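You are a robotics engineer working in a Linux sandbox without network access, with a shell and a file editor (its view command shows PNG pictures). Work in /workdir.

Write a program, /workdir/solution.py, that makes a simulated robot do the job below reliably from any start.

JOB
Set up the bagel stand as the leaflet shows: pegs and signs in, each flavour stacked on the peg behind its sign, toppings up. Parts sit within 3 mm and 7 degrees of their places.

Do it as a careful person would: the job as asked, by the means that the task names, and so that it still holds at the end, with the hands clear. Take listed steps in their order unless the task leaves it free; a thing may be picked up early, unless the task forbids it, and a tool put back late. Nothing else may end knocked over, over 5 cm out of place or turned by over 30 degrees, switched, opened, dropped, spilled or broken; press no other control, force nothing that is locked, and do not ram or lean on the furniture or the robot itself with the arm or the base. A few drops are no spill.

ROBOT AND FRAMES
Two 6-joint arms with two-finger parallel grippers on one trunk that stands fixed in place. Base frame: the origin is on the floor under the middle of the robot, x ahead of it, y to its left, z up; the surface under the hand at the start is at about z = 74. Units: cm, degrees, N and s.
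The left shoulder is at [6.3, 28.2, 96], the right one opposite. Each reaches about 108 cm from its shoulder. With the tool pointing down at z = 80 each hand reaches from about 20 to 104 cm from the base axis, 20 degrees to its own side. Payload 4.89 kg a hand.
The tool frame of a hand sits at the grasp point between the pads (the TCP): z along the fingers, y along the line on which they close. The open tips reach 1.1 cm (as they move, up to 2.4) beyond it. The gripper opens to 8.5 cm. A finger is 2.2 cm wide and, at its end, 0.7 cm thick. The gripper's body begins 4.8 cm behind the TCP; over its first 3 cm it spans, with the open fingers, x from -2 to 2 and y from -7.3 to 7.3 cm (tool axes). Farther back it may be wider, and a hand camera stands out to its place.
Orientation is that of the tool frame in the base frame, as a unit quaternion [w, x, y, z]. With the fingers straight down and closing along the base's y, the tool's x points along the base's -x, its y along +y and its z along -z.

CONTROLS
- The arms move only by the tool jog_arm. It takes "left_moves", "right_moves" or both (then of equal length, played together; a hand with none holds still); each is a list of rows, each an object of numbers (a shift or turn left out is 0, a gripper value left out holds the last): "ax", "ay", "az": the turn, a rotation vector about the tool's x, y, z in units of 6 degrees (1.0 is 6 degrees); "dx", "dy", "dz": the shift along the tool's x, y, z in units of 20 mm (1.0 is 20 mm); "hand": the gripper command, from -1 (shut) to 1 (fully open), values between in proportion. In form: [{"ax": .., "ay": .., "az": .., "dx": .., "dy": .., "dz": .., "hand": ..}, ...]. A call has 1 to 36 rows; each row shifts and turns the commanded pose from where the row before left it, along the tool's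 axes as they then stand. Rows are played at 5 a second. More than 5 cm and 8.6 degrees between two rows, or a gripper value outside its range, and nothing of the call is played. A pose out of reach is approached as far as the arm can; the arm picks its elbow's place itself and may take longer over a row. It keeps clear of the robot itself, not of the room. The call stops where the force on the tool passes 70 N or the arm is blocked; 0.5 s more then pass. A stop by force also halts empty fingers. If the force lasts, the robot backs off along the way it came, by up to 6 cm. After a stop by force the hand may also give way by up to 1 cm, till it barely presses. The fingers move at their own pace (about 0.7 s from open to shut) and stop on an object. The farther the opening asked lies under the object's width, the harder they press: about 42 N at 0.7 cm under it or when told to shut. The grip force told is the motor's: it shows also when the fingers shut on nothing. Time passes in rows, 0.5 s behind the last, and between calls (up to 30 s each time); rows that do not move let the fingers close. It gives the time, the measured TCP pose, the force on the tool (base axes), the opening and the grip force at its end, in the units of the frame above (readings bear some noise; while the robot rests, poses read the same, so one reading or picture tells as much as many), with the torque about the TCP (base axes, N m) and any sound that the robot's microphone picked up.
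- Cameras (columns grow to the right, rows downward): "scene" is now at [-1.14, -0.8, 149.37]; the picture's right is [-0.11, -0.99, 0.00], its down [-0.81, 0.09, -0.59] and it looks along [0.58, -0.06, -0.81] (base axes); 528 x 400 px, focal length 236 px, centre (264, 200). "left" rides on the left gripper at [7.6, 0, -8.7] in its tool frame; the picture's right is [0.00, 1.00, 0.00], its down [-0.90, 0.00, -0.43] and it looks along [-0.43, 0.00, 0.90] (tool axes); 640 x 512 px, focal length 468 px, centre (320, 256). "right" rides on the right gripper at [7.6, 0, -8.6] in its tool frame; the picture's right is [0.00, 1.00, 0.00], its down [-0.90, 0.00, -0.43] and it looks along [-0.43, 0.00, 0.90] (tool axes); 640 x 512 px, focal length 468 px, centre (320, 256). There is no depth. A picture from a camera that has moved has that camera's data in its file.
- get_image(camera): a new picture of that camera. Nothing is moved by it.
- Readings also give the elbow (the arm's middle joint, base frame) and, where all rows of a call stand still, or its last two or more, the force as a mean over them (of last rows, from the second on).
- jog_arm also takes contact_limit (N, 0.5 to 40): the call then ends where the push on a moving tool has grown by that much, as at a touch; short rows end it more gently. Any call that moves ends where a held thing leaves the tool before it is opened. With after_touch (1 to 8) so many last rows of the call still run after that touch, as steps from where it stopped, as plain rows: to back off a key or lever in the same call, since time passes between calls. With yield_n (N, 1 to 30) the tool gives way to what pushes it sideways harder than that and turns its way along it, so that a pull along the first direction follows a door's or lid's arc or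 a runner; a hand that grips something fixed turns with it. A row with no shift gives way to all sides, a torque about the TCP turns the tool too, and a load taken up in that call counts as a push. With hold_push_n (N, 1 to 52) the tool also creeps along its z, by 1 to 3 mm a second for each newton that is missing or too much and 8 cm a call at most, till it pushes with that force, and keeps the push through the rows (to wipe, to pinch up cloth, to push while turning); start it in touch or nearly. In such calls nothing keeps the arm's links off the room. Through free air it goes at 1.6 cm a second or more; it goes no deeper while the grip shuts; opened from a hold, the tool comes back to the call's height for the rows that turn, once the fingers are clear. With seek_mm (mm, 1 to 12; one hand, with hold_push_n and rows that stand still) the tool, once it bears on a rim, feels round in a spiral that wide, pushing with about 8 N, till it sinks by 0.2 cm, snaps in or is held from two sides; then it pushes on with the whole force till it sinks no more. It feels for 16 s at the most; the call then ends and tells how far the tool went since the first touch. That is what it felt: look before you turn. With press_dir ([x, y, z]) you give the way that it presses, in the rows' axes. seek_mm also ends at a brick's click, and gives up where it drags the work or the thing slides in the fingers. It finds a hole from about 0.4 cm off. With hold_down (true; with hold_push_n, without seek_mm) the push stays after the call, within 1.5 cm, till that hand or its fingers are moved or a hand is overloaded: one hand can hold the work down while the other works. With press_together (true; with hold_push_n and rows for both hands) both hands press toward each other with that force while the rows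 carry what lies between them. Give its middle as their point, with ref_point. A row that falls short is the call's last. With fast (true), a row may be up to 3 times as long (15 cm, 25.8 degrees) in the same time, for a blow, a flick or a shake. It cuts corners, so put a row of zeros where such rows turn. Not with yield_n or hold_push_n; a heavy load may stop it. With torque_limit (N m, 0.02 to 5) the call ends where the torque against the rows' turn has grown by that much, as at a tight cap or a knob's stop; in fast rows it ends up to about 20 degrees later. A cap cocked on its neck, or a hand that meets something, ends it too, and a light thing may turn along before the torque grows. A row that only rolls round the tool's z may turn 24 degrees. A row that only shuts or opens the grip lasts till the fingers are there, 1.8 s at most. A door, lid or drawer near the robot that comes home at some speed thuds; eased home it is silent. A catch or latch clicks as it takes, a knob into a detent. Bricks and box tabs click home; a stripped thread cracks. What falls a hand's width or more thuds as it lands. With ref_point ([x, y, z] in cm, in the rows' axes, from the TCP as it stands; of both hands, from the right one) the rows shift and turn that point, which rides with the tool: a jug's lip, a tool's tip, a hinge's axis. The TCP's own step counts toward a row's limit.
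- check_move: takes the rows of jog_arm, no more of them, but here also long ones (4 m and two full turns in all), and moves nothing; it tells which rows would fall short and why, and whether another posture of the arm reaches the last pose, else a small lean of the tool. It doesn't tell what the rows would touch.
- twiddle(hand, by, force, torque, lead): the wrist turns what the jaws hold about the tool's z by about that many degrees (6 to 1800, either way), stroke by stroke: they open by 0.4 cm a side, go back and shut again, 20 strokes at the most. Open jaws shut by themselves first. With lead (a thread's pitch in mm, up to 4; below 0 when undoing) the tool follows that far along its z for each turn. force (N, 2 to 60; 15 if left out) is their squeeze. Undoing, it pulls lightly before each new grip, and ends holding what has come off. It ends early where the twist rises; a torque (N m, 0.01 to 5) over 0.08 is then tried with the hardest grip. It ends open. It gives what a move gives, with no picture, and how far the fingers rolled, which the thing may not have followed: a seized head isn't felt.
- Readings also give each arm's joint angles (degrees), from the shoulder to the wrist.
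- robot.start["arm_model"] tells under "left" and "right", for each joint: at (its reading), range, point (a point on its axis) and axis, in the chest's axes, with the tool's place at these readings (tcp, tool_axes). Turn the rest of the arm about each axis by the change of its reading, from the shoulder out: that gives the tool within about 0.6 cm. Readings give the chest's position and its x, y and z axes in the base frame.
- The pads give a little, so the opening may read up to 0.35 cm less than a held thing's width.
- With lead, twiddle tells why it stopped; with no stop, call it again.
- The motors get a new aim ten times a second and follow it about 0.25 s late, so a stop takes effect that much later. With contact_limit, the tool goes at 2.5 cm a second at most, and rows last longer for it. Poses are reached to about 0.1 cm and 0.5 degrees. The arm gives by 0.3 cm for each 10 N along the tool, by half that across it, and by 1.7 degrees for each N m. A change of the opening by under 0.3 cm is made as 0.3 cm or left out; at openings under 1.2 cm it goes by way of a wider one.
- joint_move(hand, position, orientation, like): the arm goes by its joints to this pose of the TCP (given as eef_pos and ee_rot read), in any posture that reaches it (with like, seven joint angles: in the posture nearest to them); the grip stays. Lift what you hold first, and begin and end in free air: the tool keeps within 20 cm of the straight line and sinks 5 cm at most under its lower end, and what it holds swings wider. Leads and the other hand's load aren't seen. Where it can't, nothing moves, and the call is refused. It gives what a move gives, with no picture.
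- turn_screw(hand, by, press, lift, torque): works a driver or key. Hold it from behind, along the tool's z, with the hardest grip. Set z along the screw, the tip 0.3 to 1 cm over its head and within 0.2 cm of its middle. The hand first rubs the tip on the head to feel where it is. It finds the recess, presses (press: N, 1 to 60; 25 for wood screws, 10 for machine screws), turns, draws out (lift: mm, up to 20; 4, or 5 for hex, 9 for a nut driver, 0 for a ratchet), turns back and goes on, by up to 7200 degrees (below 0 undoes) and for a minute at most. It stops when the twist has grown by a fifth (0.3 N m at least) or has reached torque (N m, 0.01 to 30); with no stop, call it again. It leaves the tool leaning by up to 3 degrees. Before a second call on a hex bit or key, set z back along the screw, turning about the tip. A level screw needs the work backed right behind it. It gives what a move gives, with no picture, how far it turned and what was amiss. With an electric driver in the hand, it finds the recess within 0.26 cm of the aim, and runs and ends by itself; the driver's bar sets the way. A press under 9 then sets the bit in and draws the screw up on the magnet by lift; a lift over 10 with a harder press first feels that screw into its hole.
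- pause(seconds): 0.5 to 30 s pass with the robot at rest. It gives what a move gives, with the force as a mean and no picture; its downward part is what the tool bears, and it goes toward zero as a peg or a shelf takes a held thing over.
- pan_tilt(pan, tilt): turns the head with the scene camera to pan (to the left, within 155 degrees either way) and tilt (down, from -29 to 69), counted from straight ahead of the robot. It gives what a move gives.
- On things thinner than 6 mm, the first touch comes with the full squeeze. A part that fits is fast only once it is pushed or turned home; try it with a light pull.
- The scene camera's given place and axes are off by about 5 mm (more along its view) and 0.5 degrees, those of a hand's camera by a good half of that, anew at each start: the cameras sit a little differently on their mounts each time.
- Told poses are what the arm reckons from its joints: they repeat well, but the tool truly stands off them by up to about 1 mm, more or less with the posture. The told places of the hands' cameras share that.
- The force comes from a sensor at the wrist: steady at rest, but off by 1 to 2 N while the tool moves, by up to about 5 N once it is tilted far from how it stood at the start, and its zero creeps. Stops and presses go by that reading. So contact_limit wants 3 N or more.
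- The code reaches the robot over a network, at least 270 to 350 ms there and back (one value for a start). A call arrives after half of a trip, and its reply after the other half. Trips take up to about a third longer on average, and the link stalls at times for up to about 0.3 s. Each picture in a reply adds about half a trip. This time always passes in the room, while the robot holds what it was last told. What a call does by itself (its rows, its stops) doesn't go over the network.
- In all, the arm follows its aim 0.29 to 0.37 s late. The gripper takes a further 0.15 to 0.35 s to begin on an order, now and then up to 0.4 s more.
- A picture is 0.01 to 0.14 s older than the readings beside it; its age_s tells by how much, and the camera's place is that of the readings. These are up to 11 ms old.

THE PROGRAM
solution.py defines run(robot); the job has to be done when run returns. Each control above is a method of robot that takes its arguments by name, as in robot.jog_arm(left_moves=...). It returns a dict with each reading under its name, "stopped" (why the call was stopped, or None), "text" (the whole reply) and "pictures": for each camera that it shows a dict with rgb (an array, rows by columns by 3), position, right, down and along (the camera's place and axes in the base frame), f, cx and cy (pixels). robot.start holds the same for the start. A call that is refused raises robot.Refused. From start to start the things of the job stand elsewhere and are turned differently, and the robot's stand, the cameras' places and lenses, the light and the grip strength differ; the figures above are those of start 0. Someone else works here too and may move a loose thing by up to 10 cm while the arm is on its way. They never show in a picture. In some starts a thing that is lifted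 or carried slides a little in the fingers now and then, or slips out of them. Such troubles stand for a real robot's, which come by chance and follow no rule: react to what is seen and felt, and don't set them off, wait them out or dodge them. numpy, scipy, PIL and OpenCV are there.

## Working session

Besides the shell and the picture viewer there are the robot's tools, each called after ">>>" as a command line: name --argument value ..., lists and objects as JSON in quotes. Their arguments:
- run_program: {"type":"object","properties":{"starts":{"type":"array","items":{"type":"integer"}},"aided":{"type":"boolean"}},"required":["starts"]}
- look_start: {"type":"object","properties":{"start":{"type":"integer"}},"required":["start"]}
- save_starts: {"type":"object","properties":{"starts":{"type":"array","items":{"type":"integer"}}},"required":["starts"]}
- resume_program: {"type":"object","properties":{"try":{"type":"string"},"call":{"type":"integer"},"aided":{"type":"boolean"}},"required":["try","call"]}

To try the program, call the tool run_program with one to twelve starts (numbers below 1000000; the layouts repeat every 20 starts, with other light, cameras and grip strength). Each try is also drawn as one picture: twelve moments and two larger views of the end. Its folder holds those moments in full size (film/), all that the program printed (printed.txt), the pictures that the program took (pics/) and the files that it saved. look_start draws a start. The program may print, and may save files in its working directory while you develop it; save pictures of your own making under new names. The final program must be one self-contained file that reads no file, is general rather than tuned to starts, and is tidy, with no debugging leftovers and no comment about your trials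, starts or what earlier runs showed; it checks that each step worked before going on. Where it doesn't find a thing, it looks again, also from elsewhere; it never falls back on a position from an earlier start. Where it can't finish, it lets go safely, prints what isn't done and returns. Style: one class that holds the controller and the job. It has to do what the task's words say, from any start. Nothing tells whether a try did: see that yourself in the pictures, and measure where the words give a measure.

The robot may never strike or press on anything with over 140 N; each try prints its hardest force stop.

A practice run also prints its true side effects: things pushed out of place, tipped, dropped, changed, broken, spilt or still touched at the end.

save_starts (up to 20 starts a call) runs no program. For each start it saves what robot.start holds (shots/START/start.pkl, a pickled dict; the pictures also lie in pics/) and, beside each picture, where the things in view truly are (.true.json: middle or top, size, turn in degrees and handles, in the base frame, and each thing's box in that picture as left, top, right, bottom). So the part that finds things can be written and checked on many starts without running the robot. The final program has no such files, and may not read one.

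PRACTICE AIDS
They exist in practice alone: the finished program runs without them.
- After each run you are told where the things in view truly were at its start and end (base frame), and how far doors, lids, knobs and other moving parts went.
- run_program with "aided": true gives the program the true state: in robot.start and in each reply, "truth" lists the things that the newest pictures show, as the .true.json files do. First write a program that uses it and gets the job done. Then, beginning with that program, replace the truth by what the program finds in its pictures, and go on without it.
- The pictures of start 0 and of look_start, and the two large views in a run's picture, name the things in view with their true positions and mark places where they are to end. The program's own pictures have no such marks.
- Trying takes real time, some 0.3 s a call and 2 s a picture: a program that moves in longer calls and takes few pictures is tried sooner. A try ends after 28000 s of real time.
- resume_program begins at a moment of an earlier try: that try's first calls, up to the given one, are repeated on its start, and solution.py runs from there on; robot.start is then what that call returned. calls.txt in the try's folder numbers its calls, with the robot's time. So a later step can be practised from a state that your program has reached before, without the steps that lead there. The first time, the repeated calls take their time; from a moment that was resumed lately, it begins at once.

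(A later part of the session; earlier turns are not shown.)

```bash
cd /workdir; ls; wc -l src/*.py; cat src/a_head.py src/b_motion.py
```

```text
build.sh
dev
pics
runs
shots
solution.py
src
start0
view
  160 src/a_head.py
  187 src/b_motion.py
  259 src/c_vision.py
  294 src/d_find.py
  145 src/e_plan.py
  279 src/f_job.py
 1324 total
"""Sets up the bagel stand: pegs first, then the three stacks, then the signs.

Lengths are in cm and angles in degrees. A pose is a pair (position, rotation matrix).
"""
import itertools
from types import SimpleNamespace as Record

import cv2
import numpy as np
from scipy.ndimage import gaussian_filter1d
from scipy.spatial.transform import Rotation

X, Y, Z = np.eye(3)
DOWN = np.diag([-1.0, 1.0, -1.0])
SIDES = {'left': 1, 'right': -1}
TABLE = 74.0

# Form, size and colour of every kind of thing. A colour is (warmth, pinkness, lightness):
# OPPONENT applied to the logarithms of red, green and blue, with the marble as white.
OPPONENT = np.array([[1, 0, -1], [1 / 2, -1, 1 / 2], [1 / 3, 1 / 3, 1 / 3]], np.float32)
KINDS = {
    'base': ('box', (26.0, 11.6, 2.6), (0.0, 0.0, 5.1)),
    'rack': ('box', (25.2, 7.4, 1.8), (0.68, -0.05, 4.7)),
    'tray': ('tray', (26.0, 17.0, 1.2), (-0.12, 0.0, 4.55)),
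    'leaflet': ('sheet', (40.0, 0.4, 4.0), (0.1, -0.03, 5.0)),
    'long peg': ('peg', (1.2, 1.2, 11.2), (0.58, -0.06, 4.75)),
    'short peg': ('peg', (1.2, 1.2, 9.2), (0.58, -0.06, 4.75)),
    'flax bagel': ('bagel', (5.6, 5.6, 2.0), (0.52, -0.005, 4.5)),
    'sesame bagel': ('bagel', (5.6, 5.6, 2.0), (0.67, -0.1, 5.05)),
    'beetroot bagel': ('bagel', (5.6, 5.6, 2.0), (0.5, 0.25, 4.85)),
    'flax sign': ('sign', (5.6, 0.4, 4.6), (0.47, 0.04, 4.25)),
    'sesame sign': ('sign', (5.6, 0.4, 4.6), (0.72, -0.17, 4.9)),
    'beetroot sign': ('sign', (5.6, 0.4, 4.6), (0.54, 0.41, 4.55)),
}

# The base's frame has its origin in the middle of the slab and its slots toward -y.
PITCH, SOCKET_Y, SLOT_Y, BASE_TOP, HOLE_DEPTH = 8.8, 2.0, -4.4, 1.3, 1.6
RACK_PITCH, RACK_PEG_Y, RACK_SIGN_Y, RACK_FLOOR = 9.0, 2.1, -2.3, -0.3
TRAY_RIM, TRAY_FLOOR = 0.45, -0.2

# How each form of part is taken: extra opening of the fingers, how far the gripped point lies
# from their tips, the gap they keep to the surface, and the stand-off of the last look.
HANDLING = {
    'peg': Record(spare=1.8, depth=2.6, gap=0.1, standoff=5.3),
    'bagel': Record(spare=1.0, depth=0.75, gap=0.25, standoff=2.8),
    'sign': Record(spare=1.1, depth=1.3, gap=0.0, standoff=3.3),
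}

# The leaflet: from left to right, each peg with its flavour and the number of bagels.
COLUMNS = (('short peg', 'flax', 3), ('long peg', 'sesame', 4), ('short peg', 'beetroot', 3))


class BagelStand:
    """Controls the robot and does the job."""

    def __init__(self, robot):
        self.robot = robot
        self.reply = robot.start
        self.random = np.random.default_rng(0)
        self.contours = {kind: self.contour(*KINDS[kind][:2]) for kind in KINDS}
        self.marks = self.contour('marks', None)
        self.arms = {hand: Record(offset=np.zeros(3), camera_shift=np.zeros(3), camera_turn=np.eye(3),
                                  white=np.zeros(3), parked=False, load=None) for hand in SIDES}
        for hand, arm in self.arms.items():
            arm.aim = self.pose(hand)
        self.things = []
        self.picks = []
        self.base = None

    # ------------------------------------------------------------------ geometry

    @staticmethod
    def turn(vector):
        """Rotation matrix of a rotation vector in degrees."""
        return Rotation.from_rotvec(vector, degrees=True).as_matrix()

    @staticmethod
    def angles(matrix):
        """Rotation vector, in degrees, of a rotation matrix."""
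        return Rotation.from_matrix(matrix).as_rotvec(degrees=True)

    @staticmethod
    def chain(first, second):
        """The pose `second`, given in the frame `first`, in the frame that `first` is given in."""
        return first[0] + first[1] @ second[0], first[1] @ second[1]

    @staticmethod
    def invert(pose):
        return -pose[1].T @ pose[0], pose[1].T

    @staticmethod
    def thing(kind, pose):
        form, size, _ = KINDS[kind]
        return Record(kind=kind, form=form, size=np.array(size), pose=pose, support=None, placed=False)

    def tool(self, yaw, pitch=0.0):
        """Orientation of a hand that points down, turned by yaw and then pitched."""
        return self.turn(yaw * Z) @ self.turn(pitch * Y) @ DOWN

    def pose(self, hand):
        w, x, y, z = self.reply[hand + '_ee_rot']
        position = np.array(self.reply[hand + '_eef_pos']) + self.arms[hand].offset
        return position, Rotation.from_quat([x, y, z, w]).as_matrix()

    @staticmethod
    def tip(opening):
        """How far the finger tips reach beyond the TCP."""
        return np.interp(opening, [0.0, 4.0, 5.3, 6.6, 8.5], [2.4, 2.2, 2.0, 1.7, 1.1])

    @staticmethod
    def bearing(hand, position):
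        """Direction from an arm's shoulder to a place; the wrist's range is centred on it."""
        return np.degrees(np.arctan2(position[1] - 28.2 * SIDES[hand], position[0] - 6.3))

    @staticmethod
    def distance(thing, points):
        """Signed distance of points from a thing's surface."""
        local = (points - thing.pose[0]) @ thing.pose[1]
        outside = np.abs(local) - thing.size / 2
        rounding = thing.size[2] / 2 if thing.form == 'bagel' else 0.0
        if thing.form in ('peg', 'bagel'):
            radial = np.hypot(local[..., 0], local[..., 1]) - thing.size[0] / 2
            outside = np.stack([radial, outside[..., 2]], -1) + rounding
        gap = np.linalg.norm(np.maximum(outside, 0), axis=-1) + np.minimum(outside.max(-1), 0) - rounding
        if thing.form == 'tray':
            gap = np.maximum(gap, np.minimum(-outside[..., :2].max(-1) - TRAY_RIM, local[..., 2] - TRAY_FLOOR))
        return gap

    @staticmethod
    def half_height(part, rotation):
        """How far a part reaches below its middle when it is turned so."""
        upright, half = np.abs(rotation[2]), part.size / 2
        if part.form == 'bagel':
            return (half[0] - half[2]) * np.hypot(*upright[:2]) + half[2]
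        if part.form == 'peg':
            return half[0] * np.hypot(*upright[:2]) + half[2] * upright[2]
        return upright @ half

    def floor(self, position):
        """Height of the table, tray, rack or base under a place."""
        for thing in self.things:
            if thing.form in ('box', 'tray'):
                if np.all(np.abs((position - thing.pose[0]) @ thing.pose[1])[:2] < thing.size[:2] / 2):
                    return thing.pose[0][2] + (TRAY_FLOOR if thing.form == 'tray' else thing.size[2] / 2)
        return TABLE

    def others(self, thing):
        return [other for other in self.things if other is not thing]

    def parts(self, but=None):
        return [other for other in self.others(but) if other.form in HANDLING]

    def shift(self, fixture, pose):
        """Gives a thing a new pose, along with what is seated in it."""
        change = self.chain(pose, self.invert(fixture.pose))
        fixture.pose = pose
        for thing in self.things:
            if thing.support is fixture:
                thing.pose = self.chain(change, thing.pose)

    # ------------------------------------------------------------------ moving

    def split(self, hand, pose):
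        """A tool pose as position, lean and yaw: numbers that can be interpolated."""
        position, rotation = pose
        axis = np.cross(-Z, rotation[:, 2])
        lean = axis / (np.linalg.norm(axis) + 1e-9) * np.degrees(np.arctan2(np.linalg.norm(axis), -rotation[2, 2]))
        middle = self.bearing(hand, position)
        yaw = self.angles(self.turn(-middle * Z) @ self.turn(-lean) @ rotation @ DOWN)[2]
        return np.r_[position, lean, middle + yaw]

    def join(self, values):
        return values[..., :3], self.turn(values[..., 3:6]) @ self.turn(values[..., 6:] * Z) @ DOWN

    @staticmethod
    def between(first, last, step, angle):
        """Split poses in even steps from after the first to the last."""
        change = last - first
        count = int(np.ceil(max(np.linalg.norm(change[:3]) / step, np.linalg.norm(change[3:]) / angle, 1)))
        return first + np.linspace(1 / count, 1, count)[:, None] * change

    def rows(self, hand, way, step, angle, rests):
        """Rows that lead from the hand's aim through the poses of `way`."""
        rows, now = [], self.arms[hand].aim
        for pose in way:
            first, last = self.split(hand, now), self.split(hand, pose)
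            if rows and np.abs(last - first).max() < 0.02:
                continue
            rows += [{'dx': 0.0} for _ in range(rests if rows else 0)]
            for following in zip(*self.join(self.between(first, last, step, angle))):
                shift, turn = self.chain(self.invert(now), following)
                rows.append(dict(zip(('dx', 'dy', 'dz', 'ax', 'ay', 'az'),
                                     np.r_[shift / 2, self.angles(turn) / 6].tolist())))
                now = following
        return rows

    def jog(self, hand, rows, **options):
        self.reply = self.robot.jog_arm(**{hand + '_moves': rows}, **options)
        if self.reply['stopped']:
            self.arms[hand].aim = self.pose(hand)
        return self.reply['stopped']

    def move(self, hand, *way, step=4.0, opening=None, **options):
        """Moves through the given poses; tells why it was stopped, if it was."""
        rows = self.rows(hand, way, step, 7.5, 2)
        if opening is not None:
            rows[0]['hand'] = opening / 4.25 - 1
        self.arms[hand].parked = False
        for first in range(0, len(rows), 36):
            if self.jog(hand, rows[first:first + 36], **options):
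                return self.reply['stopped']
        # Rows count from the commanded pose, which is not told: keep an estimate of it.
        share = 1.0 if np.any(np.greater(self.miss(hand, way[-1]), (0.25, 1.2))) else 0.45
        self.arms[hand].aim = self.join(share * self.split(hand, self.pose(hand))
                                        + (1 - share) * self.split(hand, way[-1]))
        return None

    def miss(self, hand, pose):
        """By what length and angle the hand is off a pose."""
        shift, turn = self.chain(self.invert(self.pose(hand)), pose)
        return np.linalg.norm(shift), np.linalg.norm(self.angles(turn))

    def settle(self, hand, pose, step=2.0):
        """Brings the hand to a pose in free air, closely."""
        for _ in range(3):
            shift, turn = self.miss(hand, pose)
            if shift < 0.1 and turn < 0.7:
                return
            self.move(hand, pose, step=step)
        if np.any(np.greater(self.miss(hand, pose), (0.4, 2.0))):
            raise RuntimeError('the %s hand did not get to its place' % hand)

    def grip(self, hand, opening):
        """Sets the fingers' opening and gives the force with which they then press."""
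        rows = [{'hand': opening / 4.25 - 1} for _ in range(5)]
        if self.jog(hand, rows):
            self.jog(hand, rows)
        return self.reply[hand + '_finger_force']

    def holding(self, hand):
        return self.reply[hand + '_finger_force'] > 0.8 and self.reply[hand + '_grip_width'] > 0.5

    @staticmethod
    def backed(pose, length):
        """A tool pose drawn back along the fingers."""
        return pose[0] - length * pose[1][:, 2], pose[1]

    @staticmethod
    def raised(pose, height):
        return pose[0] + height * Z, pose[1]

    def body(self, opening, load=None):
        """Balls (x, y, z, radius) in the tool frame that fill the hand and what it carries."""
        tip, half = self.tip(opening), opening / 2
        balls = [(0, 0, -6.8, 2), (0, 0, -11, 4), (0, 0, -16, 4.5), (0, 0, -23, 6.5), (5, 0, -10.5, 2.3)]
        for side in (-1, 1):
            balls += [(x, side * (half + y), tip, 0) for x in (-1.1, 0, 1.1) for y in (0, 0.7)]
            balls += [(x, side * (half + radius), tip - back, radius) for x in (-0.6, 0.6)
                      for back, radius in ((0.7, 0.45), (1.5, 0.6), (2.5, 0.75), (3.6, 0.85))]
            balls += [(0, side * (half + 1), tip - 5.2, 1.8), (0, side * (2.8 + 0.3 * opening), -6.4, 2),
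                      (0, side * 2.2, -6.8, 2), (7.6, side * 1.8, -9.4, 2.4)]
        if load is None:
            return np.array(balls)
        points, _, _, tube, _ = self.contours[load.kind]
        return np.vstack([balls, np.c_[load.hold[0] + points @ load.hold[1].T, tube]])

    @staticmethod
    def wrist(hand, poses):
        """For tool poses: where the forearm meets the wrist, how far the arm is stretched and how
        far the last joint is rolled."""
        positions, rotations = poses
        pivot = np.array([6.0, 42.0 * SIDES[hand], 96.0])
        hub = positions - 24.2 * rotations[..., 2] - pivot
        aside = np.arcsin(np.minimum(13.4 / np.hypot(hub[:, 0], hub[:, 1]), 1))
        heading = np.arctan2(hub[:, 1], hub[:, 0]) + SIDES[hand] * aside
        across = np.c_[-np.sin(heading), np.cos(heading), 0 * heading]
        link = np.cross(rotations[..., 2], across)
        link /= np.linalg.norm(link, axis=1, keepdims=True)
        joint = hub - 10 * link
        stretch = np.sqrt(np.maximum((joint ** 2).sum(1) - 13.4 ** 2, 0))
        roll = np.degrees(np.arccos(np.clip(-(link * rotations[..., 0]).sum(1), -1, 1)))
        return pivot + joint, stretch, roll

    def clearance(self, hand, poses, balls, things):
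        """Least gap between the hand and the table or the things, for each of the tool poses."""
        centres = poses[0][:, None] + balls[:, :3] @ poses[1].swapaxes(1, 2)
        centres = np.concatenate([centres, self.wrist(hand, poses)[0][:, None]], 1)
        gap = centres[..., 2] - TABLE
        for thing in things:
            gap = np.minimum(gap, self.distance(thing, centres))
        return (gap - np.r_[balls[:, 3], 7.5]).min(1)

    def route(self, hand, goal, balls, corners):
        """A way to a pose over the given corners, each leg as low as it is clear."""
        first, last = self.split(hand, self.arms[hand].aim), self.split(hand, goal)
        places = np.array([first[:2], *corners, last[:2]])
        lengths = np.cumsum(np.r_[0, np.linalg.norm(np.diff(places, axis=0), axis=1) + 1e-3])
        stops = first + (lengths / lengths[-1])[:, None] * (last - first)
        stops[:, :2], stops[1:-1, 2] = places, min(first[2], last[2])
        way = []
        for ends in zip(stops, stops[1:]):
            ends = np.array(ends)
            for height in np.arange(ends[:, 2].min(), 125):
                ends[:, 2] = np.maximum(ends[:, 2], height)
                leg = np.vstack([ends[:1], self.between(*ends, 1.2, 6.0)])
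                if self.clearance(hand, self.join(leg), balls, self.things).min() > 1.2:
                    break
            way += [self.join(end) for end in ends]
        return way + [goal]

    def travel(self, hand, goal, opening=None, corners=()):
        """Takes the hand, with what it carries, over everything to a pose."""
        arm = self.arms[hand]
        widest = max(self.reply[hand + '_grip_width'], opening or 0)
        for _ in range(3):
            way = self.route(hand, goal, self.body(widest, arm.load), corners)
            stopped = self.move(hand, *way, opening=opening)
            if arm.load and not self.holding(hand):
                raise RuntimeError('the %s slipped out' % arm.load.kind)
            if not stopped:
                return
            corners = ()
            self.move(hand, self.raised(self.pose(hand), 2))
        raise RuntimeError('the %s arm was stopped: %s' % (hand, stopped))

    def reachable(self, hand, way):
        try:
            reply = self.robot.check_move(**{hand + '_moves': self.rows(hand, way, 30.0, 40.0, 0)})
        except self.robot.Refused:
            return False
        return 'fall short' not in reply['text']

    def park(self, hand):
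        if not self.arms[hand].parked:
            self.travel(hand, (np.array([42.0, 50.0 * SIDES[hand], 106.0]), DOWN), opening=8.5)
            self.arms[hand].parked = True

    def use(self, hand):
        """Gets the other arm out of this one's way."""
        self.park('right' if hand == 'left' else 'left')

    def hand_for(self, position):
        """The hand that is best placed to look at a spot; near the middle, the one at work."""
        bias = sum(SIDES[hand] for hand, arm in self.arms.items() if not arm.parked)
        margin = 12 if position[0] < 65 else 2
        return 'left' if position[1] + margin * bias > 0 else 'right'
```

```bash
cd /workdir; cat src/c_vision.py
```

```text
    # ------------------------------------------------------------------ seeing

    @staticmethod
    def contour(form, size):
        """Samples of the lines that can make up a form's silhouette.

        Each has a point, a tangent, an outward direction, the radius of the tube round the line
        and the least cosine between the outward direction and the silhouette's normal.
        """
        samples = []

        def circle(centre, radius, count, outward, tube, cosine):
            for angle in (np.arange(count) + 0.5) * 2 * np.pi / count:
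                spoke = np.array([np.cos(angle), np.sin(angle), 0.0])
                samples.append((centre + radius * spoke, np.cross(Z, spoke),
                                outward[0] * spoke + outward[1] * Z, tube, cosine))

        def line(centre, tangent, length, count, outward, tube, cosine):
            for share in (np.arange(count) + 0.5) / count - 0.5:
                samples.append((centre + share * length * tangent, tangent, outward, tube, cosine))

        half = np.sqrt(0.5)
        if form == 'bagel':
            circle(0 * Z, 1.6, 32, (1, 0), 1.24, 0.0)
            circle(0 * Z, 1.8, 10, (-1, 0), 0.97, 0.0)
        elif form == 'peg':
            for side in (-1, 1):
                line(0 * Z, Z, size[2] - 0.4, 14, side * X, size[0] / 2, 0.0)
                circle(side * size[2] / 2 * Z, size[0] / 2, 10, (half, side * half), 0.0, half)
        elif form == 'marks':
            for column in (-1, 0, 1):
                socket, slot = (np.array([column * PITCH, y, BASE_TOP]) for y in (SOCKET_Y, SLOT_Y))
                circle(socket, 0.95, 20, (-1, 0), 0.0, 0.0)
                for side in (-1, 1):
                    line(slot + side * 0.24 * Y, X, 5.2, 9, -side * Y, 0.0, 0.0)
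                    line(slot + side * 2.88 * X, Y, 0.2, 2, -side * X, 0.0, 0.0)
        else:
            for axis, first, second in itertools.product(range(3), (-1, 1), (-1, 1)):
                outward = np.roll([0, first, second], axis)
                count = int(np.clip(size[axis] * 1.5, 1, max(10, size[axis] / 2)))
                if form != 'sheet' or outward[2] <= 0:
                    line(outward * size / 2, np.eye(3)[axis], 0.92 * size[axis], count, outward * half, 0.0, half)
        return [np.array(column, np.float32) for column in zip(*samples)]

    @staticmethod
    def silhouette(contour, pose, eye):
        """Points and outward normals of a contour seen from `eye`, and which of them are on the
        silhouette. The pose may hold many positions and rotations at once."""
        points, tangents, outward, tube, cosine = contour
        position, back = np.float32(pose[0])[..., None, :], np.float32(pose[1]).swapaxes(-1, -2)
        normals = np.cross(tangents, points - (np.float32(eye) - position) @ np.float32(pose[1]))
        normals /= np.sqrt(np.einsum('...i,...i', normals, normals))[..., None] + 1e-6
        facing = np.einsum('...i,...i', normals, outward)
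        normals *= np.sign(facing)[..., None]
        return (points + tube[:, None] * normals) @ back + position, normals @ back, np.abs(facing) >= cosine

    def look(self, hand):
        """Takes a picture with a hand's camera."""
        picture = self.robot.get_image(camera=hand)['pictures'][hand]
        logs = np.log(cv2.GaussianBlur(np.float32(picture['rgb']), (0, 0), 0.8) + 6)
        view = Record(hand=hand, colours=logs @ OPPONENT.T, focal=picture['f'],
                      centre=np.array([picture['cx'], picture['cy']]) - 0.5,
                      told=(np.array(picture['position']),
                            np.transpose([picture[axis] for axis in ('right', 'down', 'along')])))
        self.mount(view)
        view.fingers = np.zeros(logs.shape[:2], np.uint8)
        position, rotation = self.pose(hand)
        opening = self.reply[hand + '_grip_width']
        tip = self.tip(opening)
        finger = ((1.2, -0.1, 0.9, tip + 0.1), (1.2, -0.1, 1.7, tip - 2.2), (1.2, -0.1, 1.9, tip - 3.8))
        knuckle = ((1.4, 0.0, 2.4, tip - 3.6), (2.0, -1.2, 3.4, tip - 6.0), (2.0, -opening / 2, 3.4, -5.0))
        for side, piece in itertools.product((-1, 1), (finger, knuckle)):
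            corners = [(face * x, side * (opening / 2 + y), z)
                       for x, inner, outer, z in piece for face in (-1, 1) for y in (inner, outer)]
            self.cover(view, view.fingers, position + corners @ rotation.T)
        return view

    def mount(self, view):
        """Sets a view's camera pose from the told one and the arm's calibration."""
        arm = self.arms[view.hand]
        eye, view.axes = self.chain(view.told, (arm.camera_shift, arm.camera_turn))
        view.eye = eye + arm.offset

    @staticmethod
    def project(view, points):
        local = (points - np.float32(view.eye)) @ np.float32(view.axes)
        return np.float32(local[..., :2] / np.maximum(local[..., 2:], 0.5) * view.focal + view.centre)

    def sample(self, view, image, points):
        """Values of an image at points in space; NaN outside of the picture."""
        pixels = self.project(view, points)
        values = cv2.remap(image, pixels.reshape(-1, pixels.shape[-2], 2), None, cv2.INTER_LINEAR,
                           borderValue=(np.nan,) * 3)
        return values.reshape(pixels.shape[:-1] + image.shape[2:])

    def cover(self, view, mask, points):
        cv2.fillConvexPoly(mask, cv2.convexHull(np.int32(np.round(self.project(view, points)))), 1)

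    @staticmethod
    def deviation(colours, kind, spread):
        """How far colours lie from a kind's own, which pales where the picture is very bright."""
        warmth, pinkness, lightness = KINDS[kind][2]
        fade = np.float32(np.interp(colours[..., 2], [4.7, 5.15, 5.5], [1.0, 0.87, 0.5]))
        expected = warmth * fade, pinkness * np.sqrt(fade), lightness
        return np.sqrt(sum(((colours[..., axis] - expected[axis]) / spread[axis]) ** 2 for axis in range(3)))

    def unlikeness(self, view, kind, hidden=()):
        """How far each pixel is from a kind's colour; NaN on the fingers and on hidden things."""
        spread = (0.10, 0.045, 0.25 if kind in ('base', 'tray', 'leaflet') else 0.45)
        distance = np.minimum(self.deviation(view.colours - np.float32(self.arms[view.hand].white), kind, spread), 8)
        mask = view.fingers.copy()
        for thing in hidden:
            points, normals, on = self.silhouette(self.contours[thing.kind], thing.pose, view.eye)
            self.cover(view, mask, (points + 0.25 * normals)[on])
        distance[mask > 0] = np.nan
        return distance

    def rate(self, contour, pose, views, maps, margin, least=0.45):
        """Share of the silhouette that has the right colour inside and another one outside.
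        It is marked down where less than the share `least` is in view."""
        total = seen = possible = 0
        for view, distance in zip(views, maps):
            points, normals, on = self.silhouette(contour, pose, view.eye)
            inner, outer = (self.sample(view, distance, points + side * normals) for side in (-margin, margin))
            match = np.clip((outer - inner) / 1.2, 0, 1) * np.clip((3.4 - inner) / 1.4, 0, 1)
            visible = on & np.isfinite(match)
            total += np.where(visible, match, 0).sum(-1)
            seen += visible.sum(-1)
            possible += on.sum(-1)
        return total / np.maximum(seen, least * possible + 1e-6)

    def edges(self, contour, pose, view, distance, reach):
        """Looks across the silhouette for edges. Gives the points, their normals, how far out
        the edge lies from each, and the width of a pixel there."""
        points, normals, on = self.silhouette(contour, pose, view.eye)
        pixel = float(np.linalg.norm(pose[0] - view.eye)) / view.focal
        reach = np.clip(reach / pixel, 3, 30)
        steps = np.arange(-reach - 2.5, reach + 3, 0.5)
        across = points[:, None] + normals[:, None] * (steps * pixel)[:, None]
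        profiles = self.sample(view, distance, across)
        slope = np.nan_to_num(gaussian_filter1d(profiles, 2.2, axis=1, order=1, truncate=2.3)) * 2
        inside = np.nan_to_num(np.roll(profiles, 5, axis=1), nan=8)
        strength = slope * np.clip((4.2 - inside) / 2, 0, 1) * np.exp(-0.5 * (steps / reach) ** 2)
        row, best = np.arange(len(points)), strength[:, 5:-5].argmax(1) + 5
        for _ in range(2):
            best = np.clip(best + slope[row[:, None], best[:, None] + [-1, 0, 1]].argmax(1) - 1, 1, len(steps) - 2)
        before, peak, after = (slope[row, best + shift] for shift in (-1, 0, 1))
        found = on & (peak > 0.2) & (before > 0) & (after > 0) & (inside[row, best] < 4.2)
        fine = np.clip(0.5 * (before - after) / np.minimum(before - 2 * peak + after, -1e-6), -1, 1)
        return points[found], normals[found], ((steps[best] + 0.5 * fine) * pixel)[found], pixel

    @staticmethod
    def solve(slopes, misses, noise, prior, state):
        """Robust least-squares step for a state that has a zero-mean prior."""
        step = np.zeros(len(state))
        for widen in (4, 2, 1, 1):
            weight = 0.25 / (noise ** 2 + ((misses - slopes @ step) / widen) ** 2) / widen ** 2
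            weight /= 1 + ((misses - slopes @ step) / (3 * widen * noise)) ** 2
            step = np.linalg.solve(slopes.T * weight @ slopes + np.diag(prior ** -2),
                                   slopes.T * weight @ misses - state * prior ** -2)
        return step

    def fit(self, contour, pose, views, maps, freedom, reach=0.7, frame=np.eye(3)):
        """Moves a pose till its silhouette lies on the edges in the views. `freedom` is how far it
        is expected to shift along and turn about each axis of `frame`."""
        state, fitted = np.zeros(6), pose
        for share in (1, 0.7, 0.45, 0.25, 0.15):
            slopes, misses, noise = [], [], []
            for view, distance in zip(views, maps):
                points, normals, miss, pixel = self.edges(contour, fitted, view, distance, reach * share)
                lever = np.radians(np.cross(points - fitted[0], normals))
                slopes.append(np.hstack([normals @ frame, lever @ frame]))
                misses.append(miss)
                noise.append(np.full(len(miss), 0.6 * pixel + 0.02 + 0.1 * reach * share))
            state += self.solve(np.vstack(slopes), np.hstack(misses), np.hstack(noise),
                                np.maximum(freedom, 1e-3), state)
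            fitted = pose[0] + frame @ state[:3], self.turn(frame @ state[3:]) @ pose[1]
        return fitted

    def guesses(self, kind, view, distance, count, tumbled):
        """Random resting poses of a kind that put it on pixels of its colour."""
        rows, columns = np.nonzero(distance < 1.8)
        chosen = self.random.integers(len(rows), size=count)
        rays = np.c_[(np.c_[columns[chosen], rows[chosen]] - view.centre) / view.focal, np.ones(count)] @ view.axes.T
        rotations = self.turn(self.random.uniform(0, 360, (count, 1)) * Z)
        level = np.full(count, TABLE + (0.4 if KINDS[kind][0] == 'bagel' and not tumbled else 0.0))
        if tumbled:
            leans = self.random.normal(0, 25, (count, 3)) * (self.random.random((count, 1)) < 0.4)
            sides = Rotation.create_group('O').as_matrix()[self.random.integers(24, size=count)]
            rotations = rotations @ self.turn(leans) @ sides
            level += self.random.choice([0.0, 0.0, 0.0, 0.5, 1.5, 2.6, 2.6], count)
        size = np.array(KINDS[kind][1])
        spots = np.einsum('nij,nj->ni', rotations, self.random.uniform(-0.45, 0.45, (count, 3)) * size)
        heights = level + np.abs(rotations[:, 2]) @ size / 2 + spots[:, 2]
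        return view.eye + rays * ((heights - view.eye[2]) / rays[:, 2])[:, None] - spots, rotations

    def detect(self, kind, views, hidden=(), tumbled=False, near=None):
        """Finds things of a kind, standing as they should or `tumbled` anyhow, in the whole
        picture or `near` a point. Gives pairs of rating and pose, the best first."""
        contour, maps = self.contours[kind], [self.unlikeness(view, kind, hidden) for view in views]
        margin = {'peg': 0.4, 'sign': 0.4, 'bagel': 0.5}.get(KINDS[kind][0], 1.0)
        seeds = [self.guesses(kind, view, distance, (8000 if tumbled else 2500) // len(views), tumbled)
                 for view, distance in zip(views, maps) if np.count_nonzero(distance < 1.8) > 20]
        if not seeds:
            return []
        positions, rotations = (np.concatenate(part) for part in zip(*seeds))
        if near is not None:
            close = np.linalg.norm((positions - near)[:, :2], axis=1) < 8
            positions, rotations = positions[close], rotations[close]
        if not len(positions):
            return []
        order = np.argsort(-self.rate(contour, (positions, rotations), views, maps, margin))
        cells = np.c_[positions[order] // 2.5, np.abs(rotations[order, 2]).argmax(1)]
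        kept = order[np.sort(np.unique(cells, axis=0, return_index=True)[1])[:36]]
        positions, rotations = positions[kept], rotations[kept]
        free = np.array([1, 1, tumbled, tumbled, tumbled, 1])
        freedom = free * np.repeat([1.3 * margin, 12.0], 3)
        for scale in np.geomspace(1.3, 0.2, 10):
            steps = self.random.normal(size=(len(positions), 36, 6)) * freedom * scale
            steps[:, 0] = 0
            turns = self.turn(steps[..., 3:].reshape(-1, 3)).reshape(len(positions), -1, 3, 3)
            tried = positions[:, None] + steps[..., :3], turns @ rotations[:, None]
            ratings = self.rate(contour, tried, views, maps, margin * (0.5 + 0.5 * scale))
            best = np.arange(len(positions)), ratings.argmax(1)
            positions, rotations, ratings = tried[0][best], tried[1][best], ratings[best]
        found = []
        for index in np.argsort(-ratings)[:12 if tumbled else 36]:
            pose = positions[index], rotations[index]
            if ratings[index] > 0.25 and (tumbled or all(np.linalg.norm(pose[0] - p[0]) > 3 for _, p in found)):
                pose = self.fit(contour, pose, views, maps, freedom, margin)
                found.append((float(self.rate(contour, pose, views, maps, max(0.2, margin * 0.6))), pose))
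        return sorted(found, key=lambda pair: -pair[0])

    def calibrate(self, hand, views, base):
        """Fits a hand camera's place on its mount, together with the base's pose, to views of the
        base's sockets and slots. The first arm fixes the base; the second is shifted to agree."""
        arm, state = self.arms[hand], np.zeros(10)
        prior = np.array([0.4, 0.4, 0.6, 0.4, 0.4, 0.4, 2.0, 2.0, 0.5, 4.0])
        maps = [self.unlikeness(view, 'base') for view in views]
        pose = base.pose
        for reach in (1.0, 0.8, 0.6, 0.4, 0.25, 0.15, 0.1, 0.1):
            slopes, misses, noise = [], [], []
            for view, distance in zip(views, maps):
                points, normals, miss, pixel = self.edges(self.marks, pose, view, distance, reach)
                swing = np.radians(np.cross(points - view.eye, normals))
                lever = np.radians(np.cross(points - pose[0], normals))
                slopes.append(np.hstack([-normals @ view.axes, -swing @ view.axes, normals, lever[:, 2:]]))
                misses.append(miss)
                noise.append(np.full(len(miss), 0.5 * pixel + 0.15 * reach))
            state += self.solve(np.vstack(slopes), np.hstack(misses), np.hstack(noise), prior, state)
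            arm.camera_shift, arm.camera_turn = state[:3].copy(), self.turn(state[3:6])
            pose = base.pose[0] + state[6:9], self.turn(state[9] * Z) @ base.pose[1]
            for view in views:
                self.mount(view)
        rating = self.rate(self.marks, pose, views, maps, 0.15)
        spots = pose[0] + np.mgrid[-11:12:2, -2.5:0.5, BASE_TOP:2].reshape(3, -1).T @ pose[1].T
        arm.white = np.nanmedian([self.sample(view, view.colours, spots) for view in views], (0, 1)) * [1, 1, 0]
        return rating, pose
```

```bash
cd /workdir; cat src/d_find.py
```

```text
    # ------------------------------------------------------------------ finding things

    def view(self, hand, target, distance, swing, lean):
        """Looks at a point from a distance, leaning from the vertical and swung round from the
        arm's own direction; from farther off, or more upright, where that is not free."""
        arm = self.arms[hand]
        if arm.load is None:
            self.use(hand)
        balls = self.body(8.5, arm.load)
        for share, more in itertools.product((1.0, 0.6, 0.2), (0, 3, 6, 10)):
            rotation = self.tool(self.bearing(hand, target) + swing * max(share, 0.5), 25.5 - lean * share)
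            position = target - rotation @ (np.array([7.6, 0, -8.7]) + (distance + more) * np.array([-0.43, 0, 0.9]))
            poses = position[None], rotation[None]
            if (position[2] > 90 and self.clearance(hand, poses, balls, self.things)[0] > 2
                    and 24 < self.wrist(hand, poses)[1][0] < 80):
                self.travel(hand, (position, rotation), opening=None if arm.load else 8.5)
                break
        return self.look(hand)

    def overview(self, x, y, swing=0.0):
        """A picture from high above a place on the table."""
        target = np.array([x, y, TABLE + 1])
        hand = self.hand_for(target)
        return self.view(hand, target, 56, swing - self.bearing(hand, target), 15)

    def overviews(self):
        """Pictures of the whole table, one after the other, from ever more places."""
        for x, swing in ((56, 0), (42, 35), (68, -35)):
            for y in (28, 0, -28):
                yield self.overview(x, y, swing)

    def in_front(self, thing, view):
        """The parts that may hide some of a thing."""
        parts = self.parts(thing) + [arm.load for arm in self.arms.values() if arm.load and arm.load is not thing]
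        if thing.form not in HANDLING:
            return parts
        limit = np.linalg.norm(thing.pose[0] - view.eye) - 1
        return [part for part in parts if np.linalg.norm(part.pose[0] - view.eye) < limit
                and np.linalg.norm((part.pose[0] - thing.pose[0])[:2]) > 1.5]

    def match(self, thing, views, freedom, frame=np.eye(3), contour=None, least=0.45):
        """Fits a thing to views, near the pose that it is thought to have. Gives rating and pose."""
        if contour is None:
            contour = self.contours[thing.kind]
            if thing.support is not None:
                surface = thing.support.pose[0][2] + thing.support.size[2] / 2
                bare = thing.pose[0][2] + contour[0] @ thing.pose[1][2] > surface + 0.2
                if thing.form == 'bagel':
                    away = (thing.pose[0] - views[0].eye) * [1, 1, 0] @ thing.pose[1]
                    bare = (contour[3] > 1) & (contour[2] @ away > -0.2 * np.linalg.norm(away))
                contour = [column[bare] for column in contour]
        maps = [self.unlikeness(view, thing.kind, self.in_front(thing, view)) for view in views]
        margin = 0.2 if thing.form in HANDLING or contour is self.marks else 0.5
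        position, rotation = thing.pose
        places = position + self.random.normal(size=(150, 3)) * freedom[:3] @ frame.T
        elsewhere = places[self.rate(contour, (places, rotation), views, maps, 1.5 * margin, least).argmax()]
        fits = []
        for start, handicap in ((position, 0.0), (elsewhere, 0.1)):
            pose = self.fit(contour, (start, rotation), views, maps, np.array(freedom), frame=frame)
            fits.append((float(self.rate(contour, pose, views, maps, margin, least)) - handicap, pose))
        return max(fits, key=lambda pair: pair[0])

    def shown(self, part, view):
        """Share of a part's silhouette that nothing keeps from being seen."""
        points, _, on = self.silhouette(self.contours[part.kind], part.pose, view.eye)
        distance = self.unlikeness(view, part.kind, self.in_front(part, view))
        return np.isfinite(self.sample(view, distance, points))[on].mean()

    def surface(self, part, view):
        """Colours on a grid over the side of a bagel or sign that faces the camera."""
        axis = 2 if part.form == 'bagel' else 1
        side = np.sign((view.eye - part.pose[0]) @ part.pose[1][:, axis])
        if part.form == 'bagel':
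            radius, angle = np.mgrid[1.3:2.3:0.05, 0:2 * np.pi:0.025]
            points = radius * np.cos(angle), radius * np.sin(angle), side * np.sqrt(1 - (radius - 1.8) ** 2)
        else:
            z, x = np.mgrid[-1.9:1.95:0.05, -2.2:2.25:0.05]
            points = x, np.full(x.shape, 0.2 * side), z
        colours = np.float32(view.colours - self.arms[view.hand].white)
        colours[np.isnan(self.unlikeness(view, part.kind, self.in_front(part, view)))] = np.nan
        return self.sample(view, colours, part.pose[0] + np.stack(points, -1) @ part.pose[1].T), side

    def facing(self, part, views):
        """The view that shows a bagel's or sign's face best."""
        normal = part.pose[1][:, 2 if part.form == 'bagel' else 1]
        return max(views, key=lambda view: abs((view.eye - part.pose[0]) @ normal)
                   / np.linalg.norm(view.eye - part.pose[0]) * np.isfinite(self.surface(part, view)[0]).mean())

    def looks_right(self, part, views):
        """Whether a part's colour is nearer to its own flavour's than to any other."""
        if part.form == 'peg':
            return True
        colours = self.surface(part, self.facing(part, views))[0]
        colours = colours[len(colours) // 2 if part.support and part.form == 'sign' else 0:].reshape(-1, 3)
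        colours = colours[np.isfinite(colours[:, 0])]
        if len(colours) < 100:
            return False
        colour = np.median(colours, 0)
        return part.kind == min((kind for kind in KINDS if KINDS[kind][0] == part.form),
                                key=lambda kind: self.deviation(colour, kind, (0.15, 0.03, 0.5)))

    @staticmethod
    def speckle(colours):
        """Fine detail of the lightness along the rows of a grid of colours."""
        lightness = colours[..., 2]
        return np.abs(gaussian_filter1d(lightness, 0.8, axis=1) - gaussian_filter1d(lightness, 3, axis=1))

    def find_top(self, part, views):
        """Turns a part's frame so that z points to a bagel's toppings or to a sign's lettered half."""
        view = self.facing(part, views)
        colours, side = self.surface(part, view)
        detail = np.nan_to_num(self.speckle(colours))
        if part.form == 'bagel':
            plain = np.interp(np.linalg.norm(view.eye - part.pose[0]), [14, 28], [0.05, 0.03])
            wrong = (np.percentile(detail, 93) > plain) != (side > 0)
        else:
            wrong = detail[:len(detail) // 2].sum() > detail[len(detail) // 2:].sum()
        if wrong:
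            part.pose = part.pose[0], part.pose[1] @ self.turn(180 * Y)

    def level(self, part, views):
        """Takes a part to rest squarely on the surface under it, if it looks much as if it did."""
        position, rotation = part.pose
        axis = np.abs(rotation[2]).argmax()
        if part.form == 'peg' and axis != 2:
            up = Z - rotation[:, 2] * rotation[2, 2]
        else:
            up = rotation[:, axis] * np.sign(rotation[2, axis])
        correction = Rotation.align_vectors([Z], [up])[0]
        square = self.thing(part.kind, (position.copy(), correction.as_matrix() @ rotation))
        square.pose[0][2] = self.floor(position) + self.half_height(part, square.pose[1])
        limit = 12 if part.form == 'bagel' else 6
        if np.degrees(correction.magnitude()) < limit and abs(square.pose[0][2] - position[2]) < 0.35:
            part.pose = self.match(square, views, (0.3, 0.3, 0, 0, 0, 2))[1]

    def note_bagels(self, view):
        """Brings the list of the loose bagels up to date with a picture."""
        for bagel in self.parts():
            if bagel.form == 'bagel' and not bagel.placed:
                if self.shown(bagel, view) > 0.9 and self.match(bagel, [view], (0.4, 0.4, 0, 0, 0, 0))[0] < 0.45:
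                    self.things = self.others(bagel)
        for _, flavour, count in COLUMNS:
            kind = flavour + ' bagel'
            if sum(thing.kind == kind for thing in self.things) >= count:
                continue
            for rating, pose in self.detect(kind, [view], self.parts()):
                bagel = self.thing(kind, pose)
                free = all(self.distance(thing, pose[0]) > 1.8 for thing in self.things if thing.form != 'tray')
                if rating > 0.75 and free and self.looks_right(bagel, [view]):
                    bagel.pose[0][2] = self.floor(pose[0]) + bagel.size[2] / 2
                    self.things.append(bagel)

    def find_base(self, view):
        """The base's pose, if the picture shows its outline, sockets and slots."""
        for _, (position, rotation) in self.detect('base', [view], self.parts())[:3]:
            turns = [self.thing('base', (position, self.turn(yaw * Z) @ rotation)) for yaw in (0, 180)]
            rating, pose = max((self.match(base, [view], (1, 1, 0, 0, 0, 3), contour=self.marks) for base in turns),
                               key=lambda pair: pair[0])
            if rating > 0.5:
                return pose
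        return None

    def note_fixtures(self, views):
        """Finds the rack, the trays and the leaflet; what is seated in the rack moves with it."""
        for kind, count, least in (('rack', 1, 0.7), ('tray', 2, 0.62), ('leaflet', 1, 0.6)):
            known = [thing for thing in self.things if thing.kind == kind]
            hidden = [self.base] + [thing for thing in self.things if kind == 'leaflet' and thing.form == 'tray']
            found = [pair for view in views for pair in self.detect(kind, [view], hidden)[:3]
                     if pair[0] > least and (kind != 'leaflet' or abs(pair[1][1][0, 1]) > 0.7)]
            kept = []
            for _, (position, rotation) in sorted(found, key=lambda pair: -pair[0]):
                if len(kept) < count and all(np.linalg.norm(position - other) > 22 for other in kept):
                    kept.append(position)
                    if rotation[0, 1] < 0:
                        rotation = self.turn(180 * Z) @ rotation
                    fixture = self.thing(kind, (position, rotation))
                    if kind == 'leaflet':
                        fixture.size = np.array([42.0, 14.0, 32.0])
                        fixture.pose = self.chain(fixture.pose, (np.array([0, 6.0, 14.0]), np.eye(3)))
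                    same = [thing for thing in known if np.linalg.norm(thing.pose[0] - fixture.pose[0]) < 14]
                    if same and kind != 'leaflet' and np.linalg.norm(same[0].pose[0] - position) > 1.5:
                        self.shift(same[0], fixture.pose)
                    elif not same and len(known) < count:
                        self.things.append(fixture)

    def note_rack(self, rack):
        """Looks which pegs and signs stand in the rack."""
        self.things = [thing for thing in self.things if thing.support is not rack]
        hand = self.hand_for(rack.pose[0])
        square = self.angles(rack.pose[1])[2] + 90 - self.bearing(hand, rack.pose[0])
        views = [self.view(hand, rack.pose[0] + 3 * Z, 33, square + swing, lean) for swing, lean in ((0, 28), (25, 40))]
        rack.pose = self.match(rack, views, (1, 1, 0, 0, 0, 3))[1]
        for (form, y), column in itertools.product((('sign', RACK_SIGN_Y), ('peg', RACK_PEG_Y)), (-1, 0, 1)):
            options = []
            for kind in (kind for kind in KINDS if KINDS[kind][0] == form):
                place = np.array([column * RACK_PITCH, y, RACK_FLOOR + KINDS[kind][1][2] / 2])
                part = self.thing(kind, self.chain(rack.pose, (place, np.eye(3))))
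                part.support = rack
                rating, part.pose = self.match(part, views, (0.4, 0.4, 0, 0, 0, 1))
                if rating > 0.4 and self.looks_right(part, views):
                    options.append((rating, part))
            if options:
                self.things.append(max(options, key=lambda pair: pair[0])[1])

    def survey(self):
        """Finds everything on the table and calibrates both hand cameras on the base."""
        views, pose = [], None
        for view in self.overviews():
            views.append(view)
            pose = pose or self.find_base(view)
            if pose and len(views) >= 3:
                break
        else:
            raise RuntimeError('the base was not found')
        self.base = self.thing('base', pose)
        self.things.append(self.base)
        self.note_fixtures(views)
        for hand in ('right', 'left'):
            self.calibrate_arm(hand, fixes_base=hand == 'right')
        for view in views:
            self.mount(view)
        self.things = [self.base]
        self.note_fixtures(views)
        for view in views:
            self.note_bagels(view)
        for rack in [thing for thing in self.things if thing.kind == 'rack']:
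            self.note_rack(rack)

    def calibrate_arm(self, hand, fixes_base):
        arm = self.arms[hand]
        for _ in range(3):
            target = self.base.pose[0] + BASE_TOP * Z
            views = [self.view(hand, target, *place)
                     for place in ((38, 0, 5), (27, -70, 25), (27, 0, 42), (27, 70, 25), (25, 0, 0))]
            rating, pose = self.calibrate(hand, views, self.base)
            if rating > 0.8 and fixes_base:
                arm.offset = (TABLE + BASE_TOP - pose[0][2]) * Z
                self.base.pose = pose[0] + arm.offset, pose[1]
            elif rating > 0.8:
                arm.offset = self.base.pose[0] - pose[0]
            if rating > 0.8 and np.linalg.norm(arm.offset[:2]) < 0.5:
                arm.aim = self.pose(hand)
                return
            arm.offset, arm.camera_shift, arm.camera_turn = np.zeros(3), np.zeros(3), np.eye(3)
            self.refind_base(hand)
        raise RuntimeError('the %s camera could not be calibrated' % hand)

    def refind_base(self, hand):
        for place in ((40, 0, 15), (45, 60, 25), (52, -60, 15)):
            pose = self.find_base(self.view(hand, self.base.pose[0], *place))
            if pose:
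                return self.shift(self.base, pose)
        raise RuntimeError('the base was not found again')

    def check_base(self, view):
        """Follows the base in a picture taken over it; false if it is no longer there."""
        rating, pose = self.match(self.base, [view], (0.2, 0.2, 0, 0, 0, 0.7), contour=self.marks, least=0.2)
        if rating > 0.65:
            self.shift(self.base, pose)
            return True
        return self.match(self.base, [view], (0.1, 0.1, 0, 0, 0, 0.3), least=0.1)[0] > 0.5

    def inspect(self, kind, position):
        """Looks closely, from four sides, for a part in any pose near a place."""
        hand = self.hand_for(position)
        views = [self.view(hand, position, 28, *place) for place in ((-80, 35), (0, 32), (0, 3), (80, 35))]
        for rating, pose in self.detect(kind, views, self.parts(), True, position)[:3]:
            part = self.thing(kind, pose)
            for _ in range(2):
                part.pose = self.match(part, views, (0.5, 0.5, 0.5, 20, 20, 20))[1]
            if rating > 0.6 and self.looks_right(part, views):
                self.level(part, views)
                if part.form != 'peg':
                    self.find_top(part, views)
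                self.things.insert(0, part)
                return part
        return None

    def search(self, kind, near):
        """Looks for a part that is not where it was: first round `near`, then all over the table."""
        first = (self.view(self.hand_for(near), np.r_[near[:2], TABLE + 2], 42, *place)
                 for place in ((0, 8), (70, 30)) if near is not None)
        tried = []
        for view in itertools.chain(first, self.overviews()):
            self.note_fixtures([view])
            hidden = self.parts() + [thing for thing in self.things if thing.kind == 'rack']
            for rating, (position, _) in self.detect(kind, [view], hidden, True):
                if rating > 0.6 and all(np.linalg.norm((position - other)[:2]) > 5 for other in tried):
                    tried.append(position)
                    part = self.inspect(kind, position)
                    if part:
                        return part
        return self.inspect(kind, np.r_[near[:2], TABLE + 2]) if near is not None else None
```

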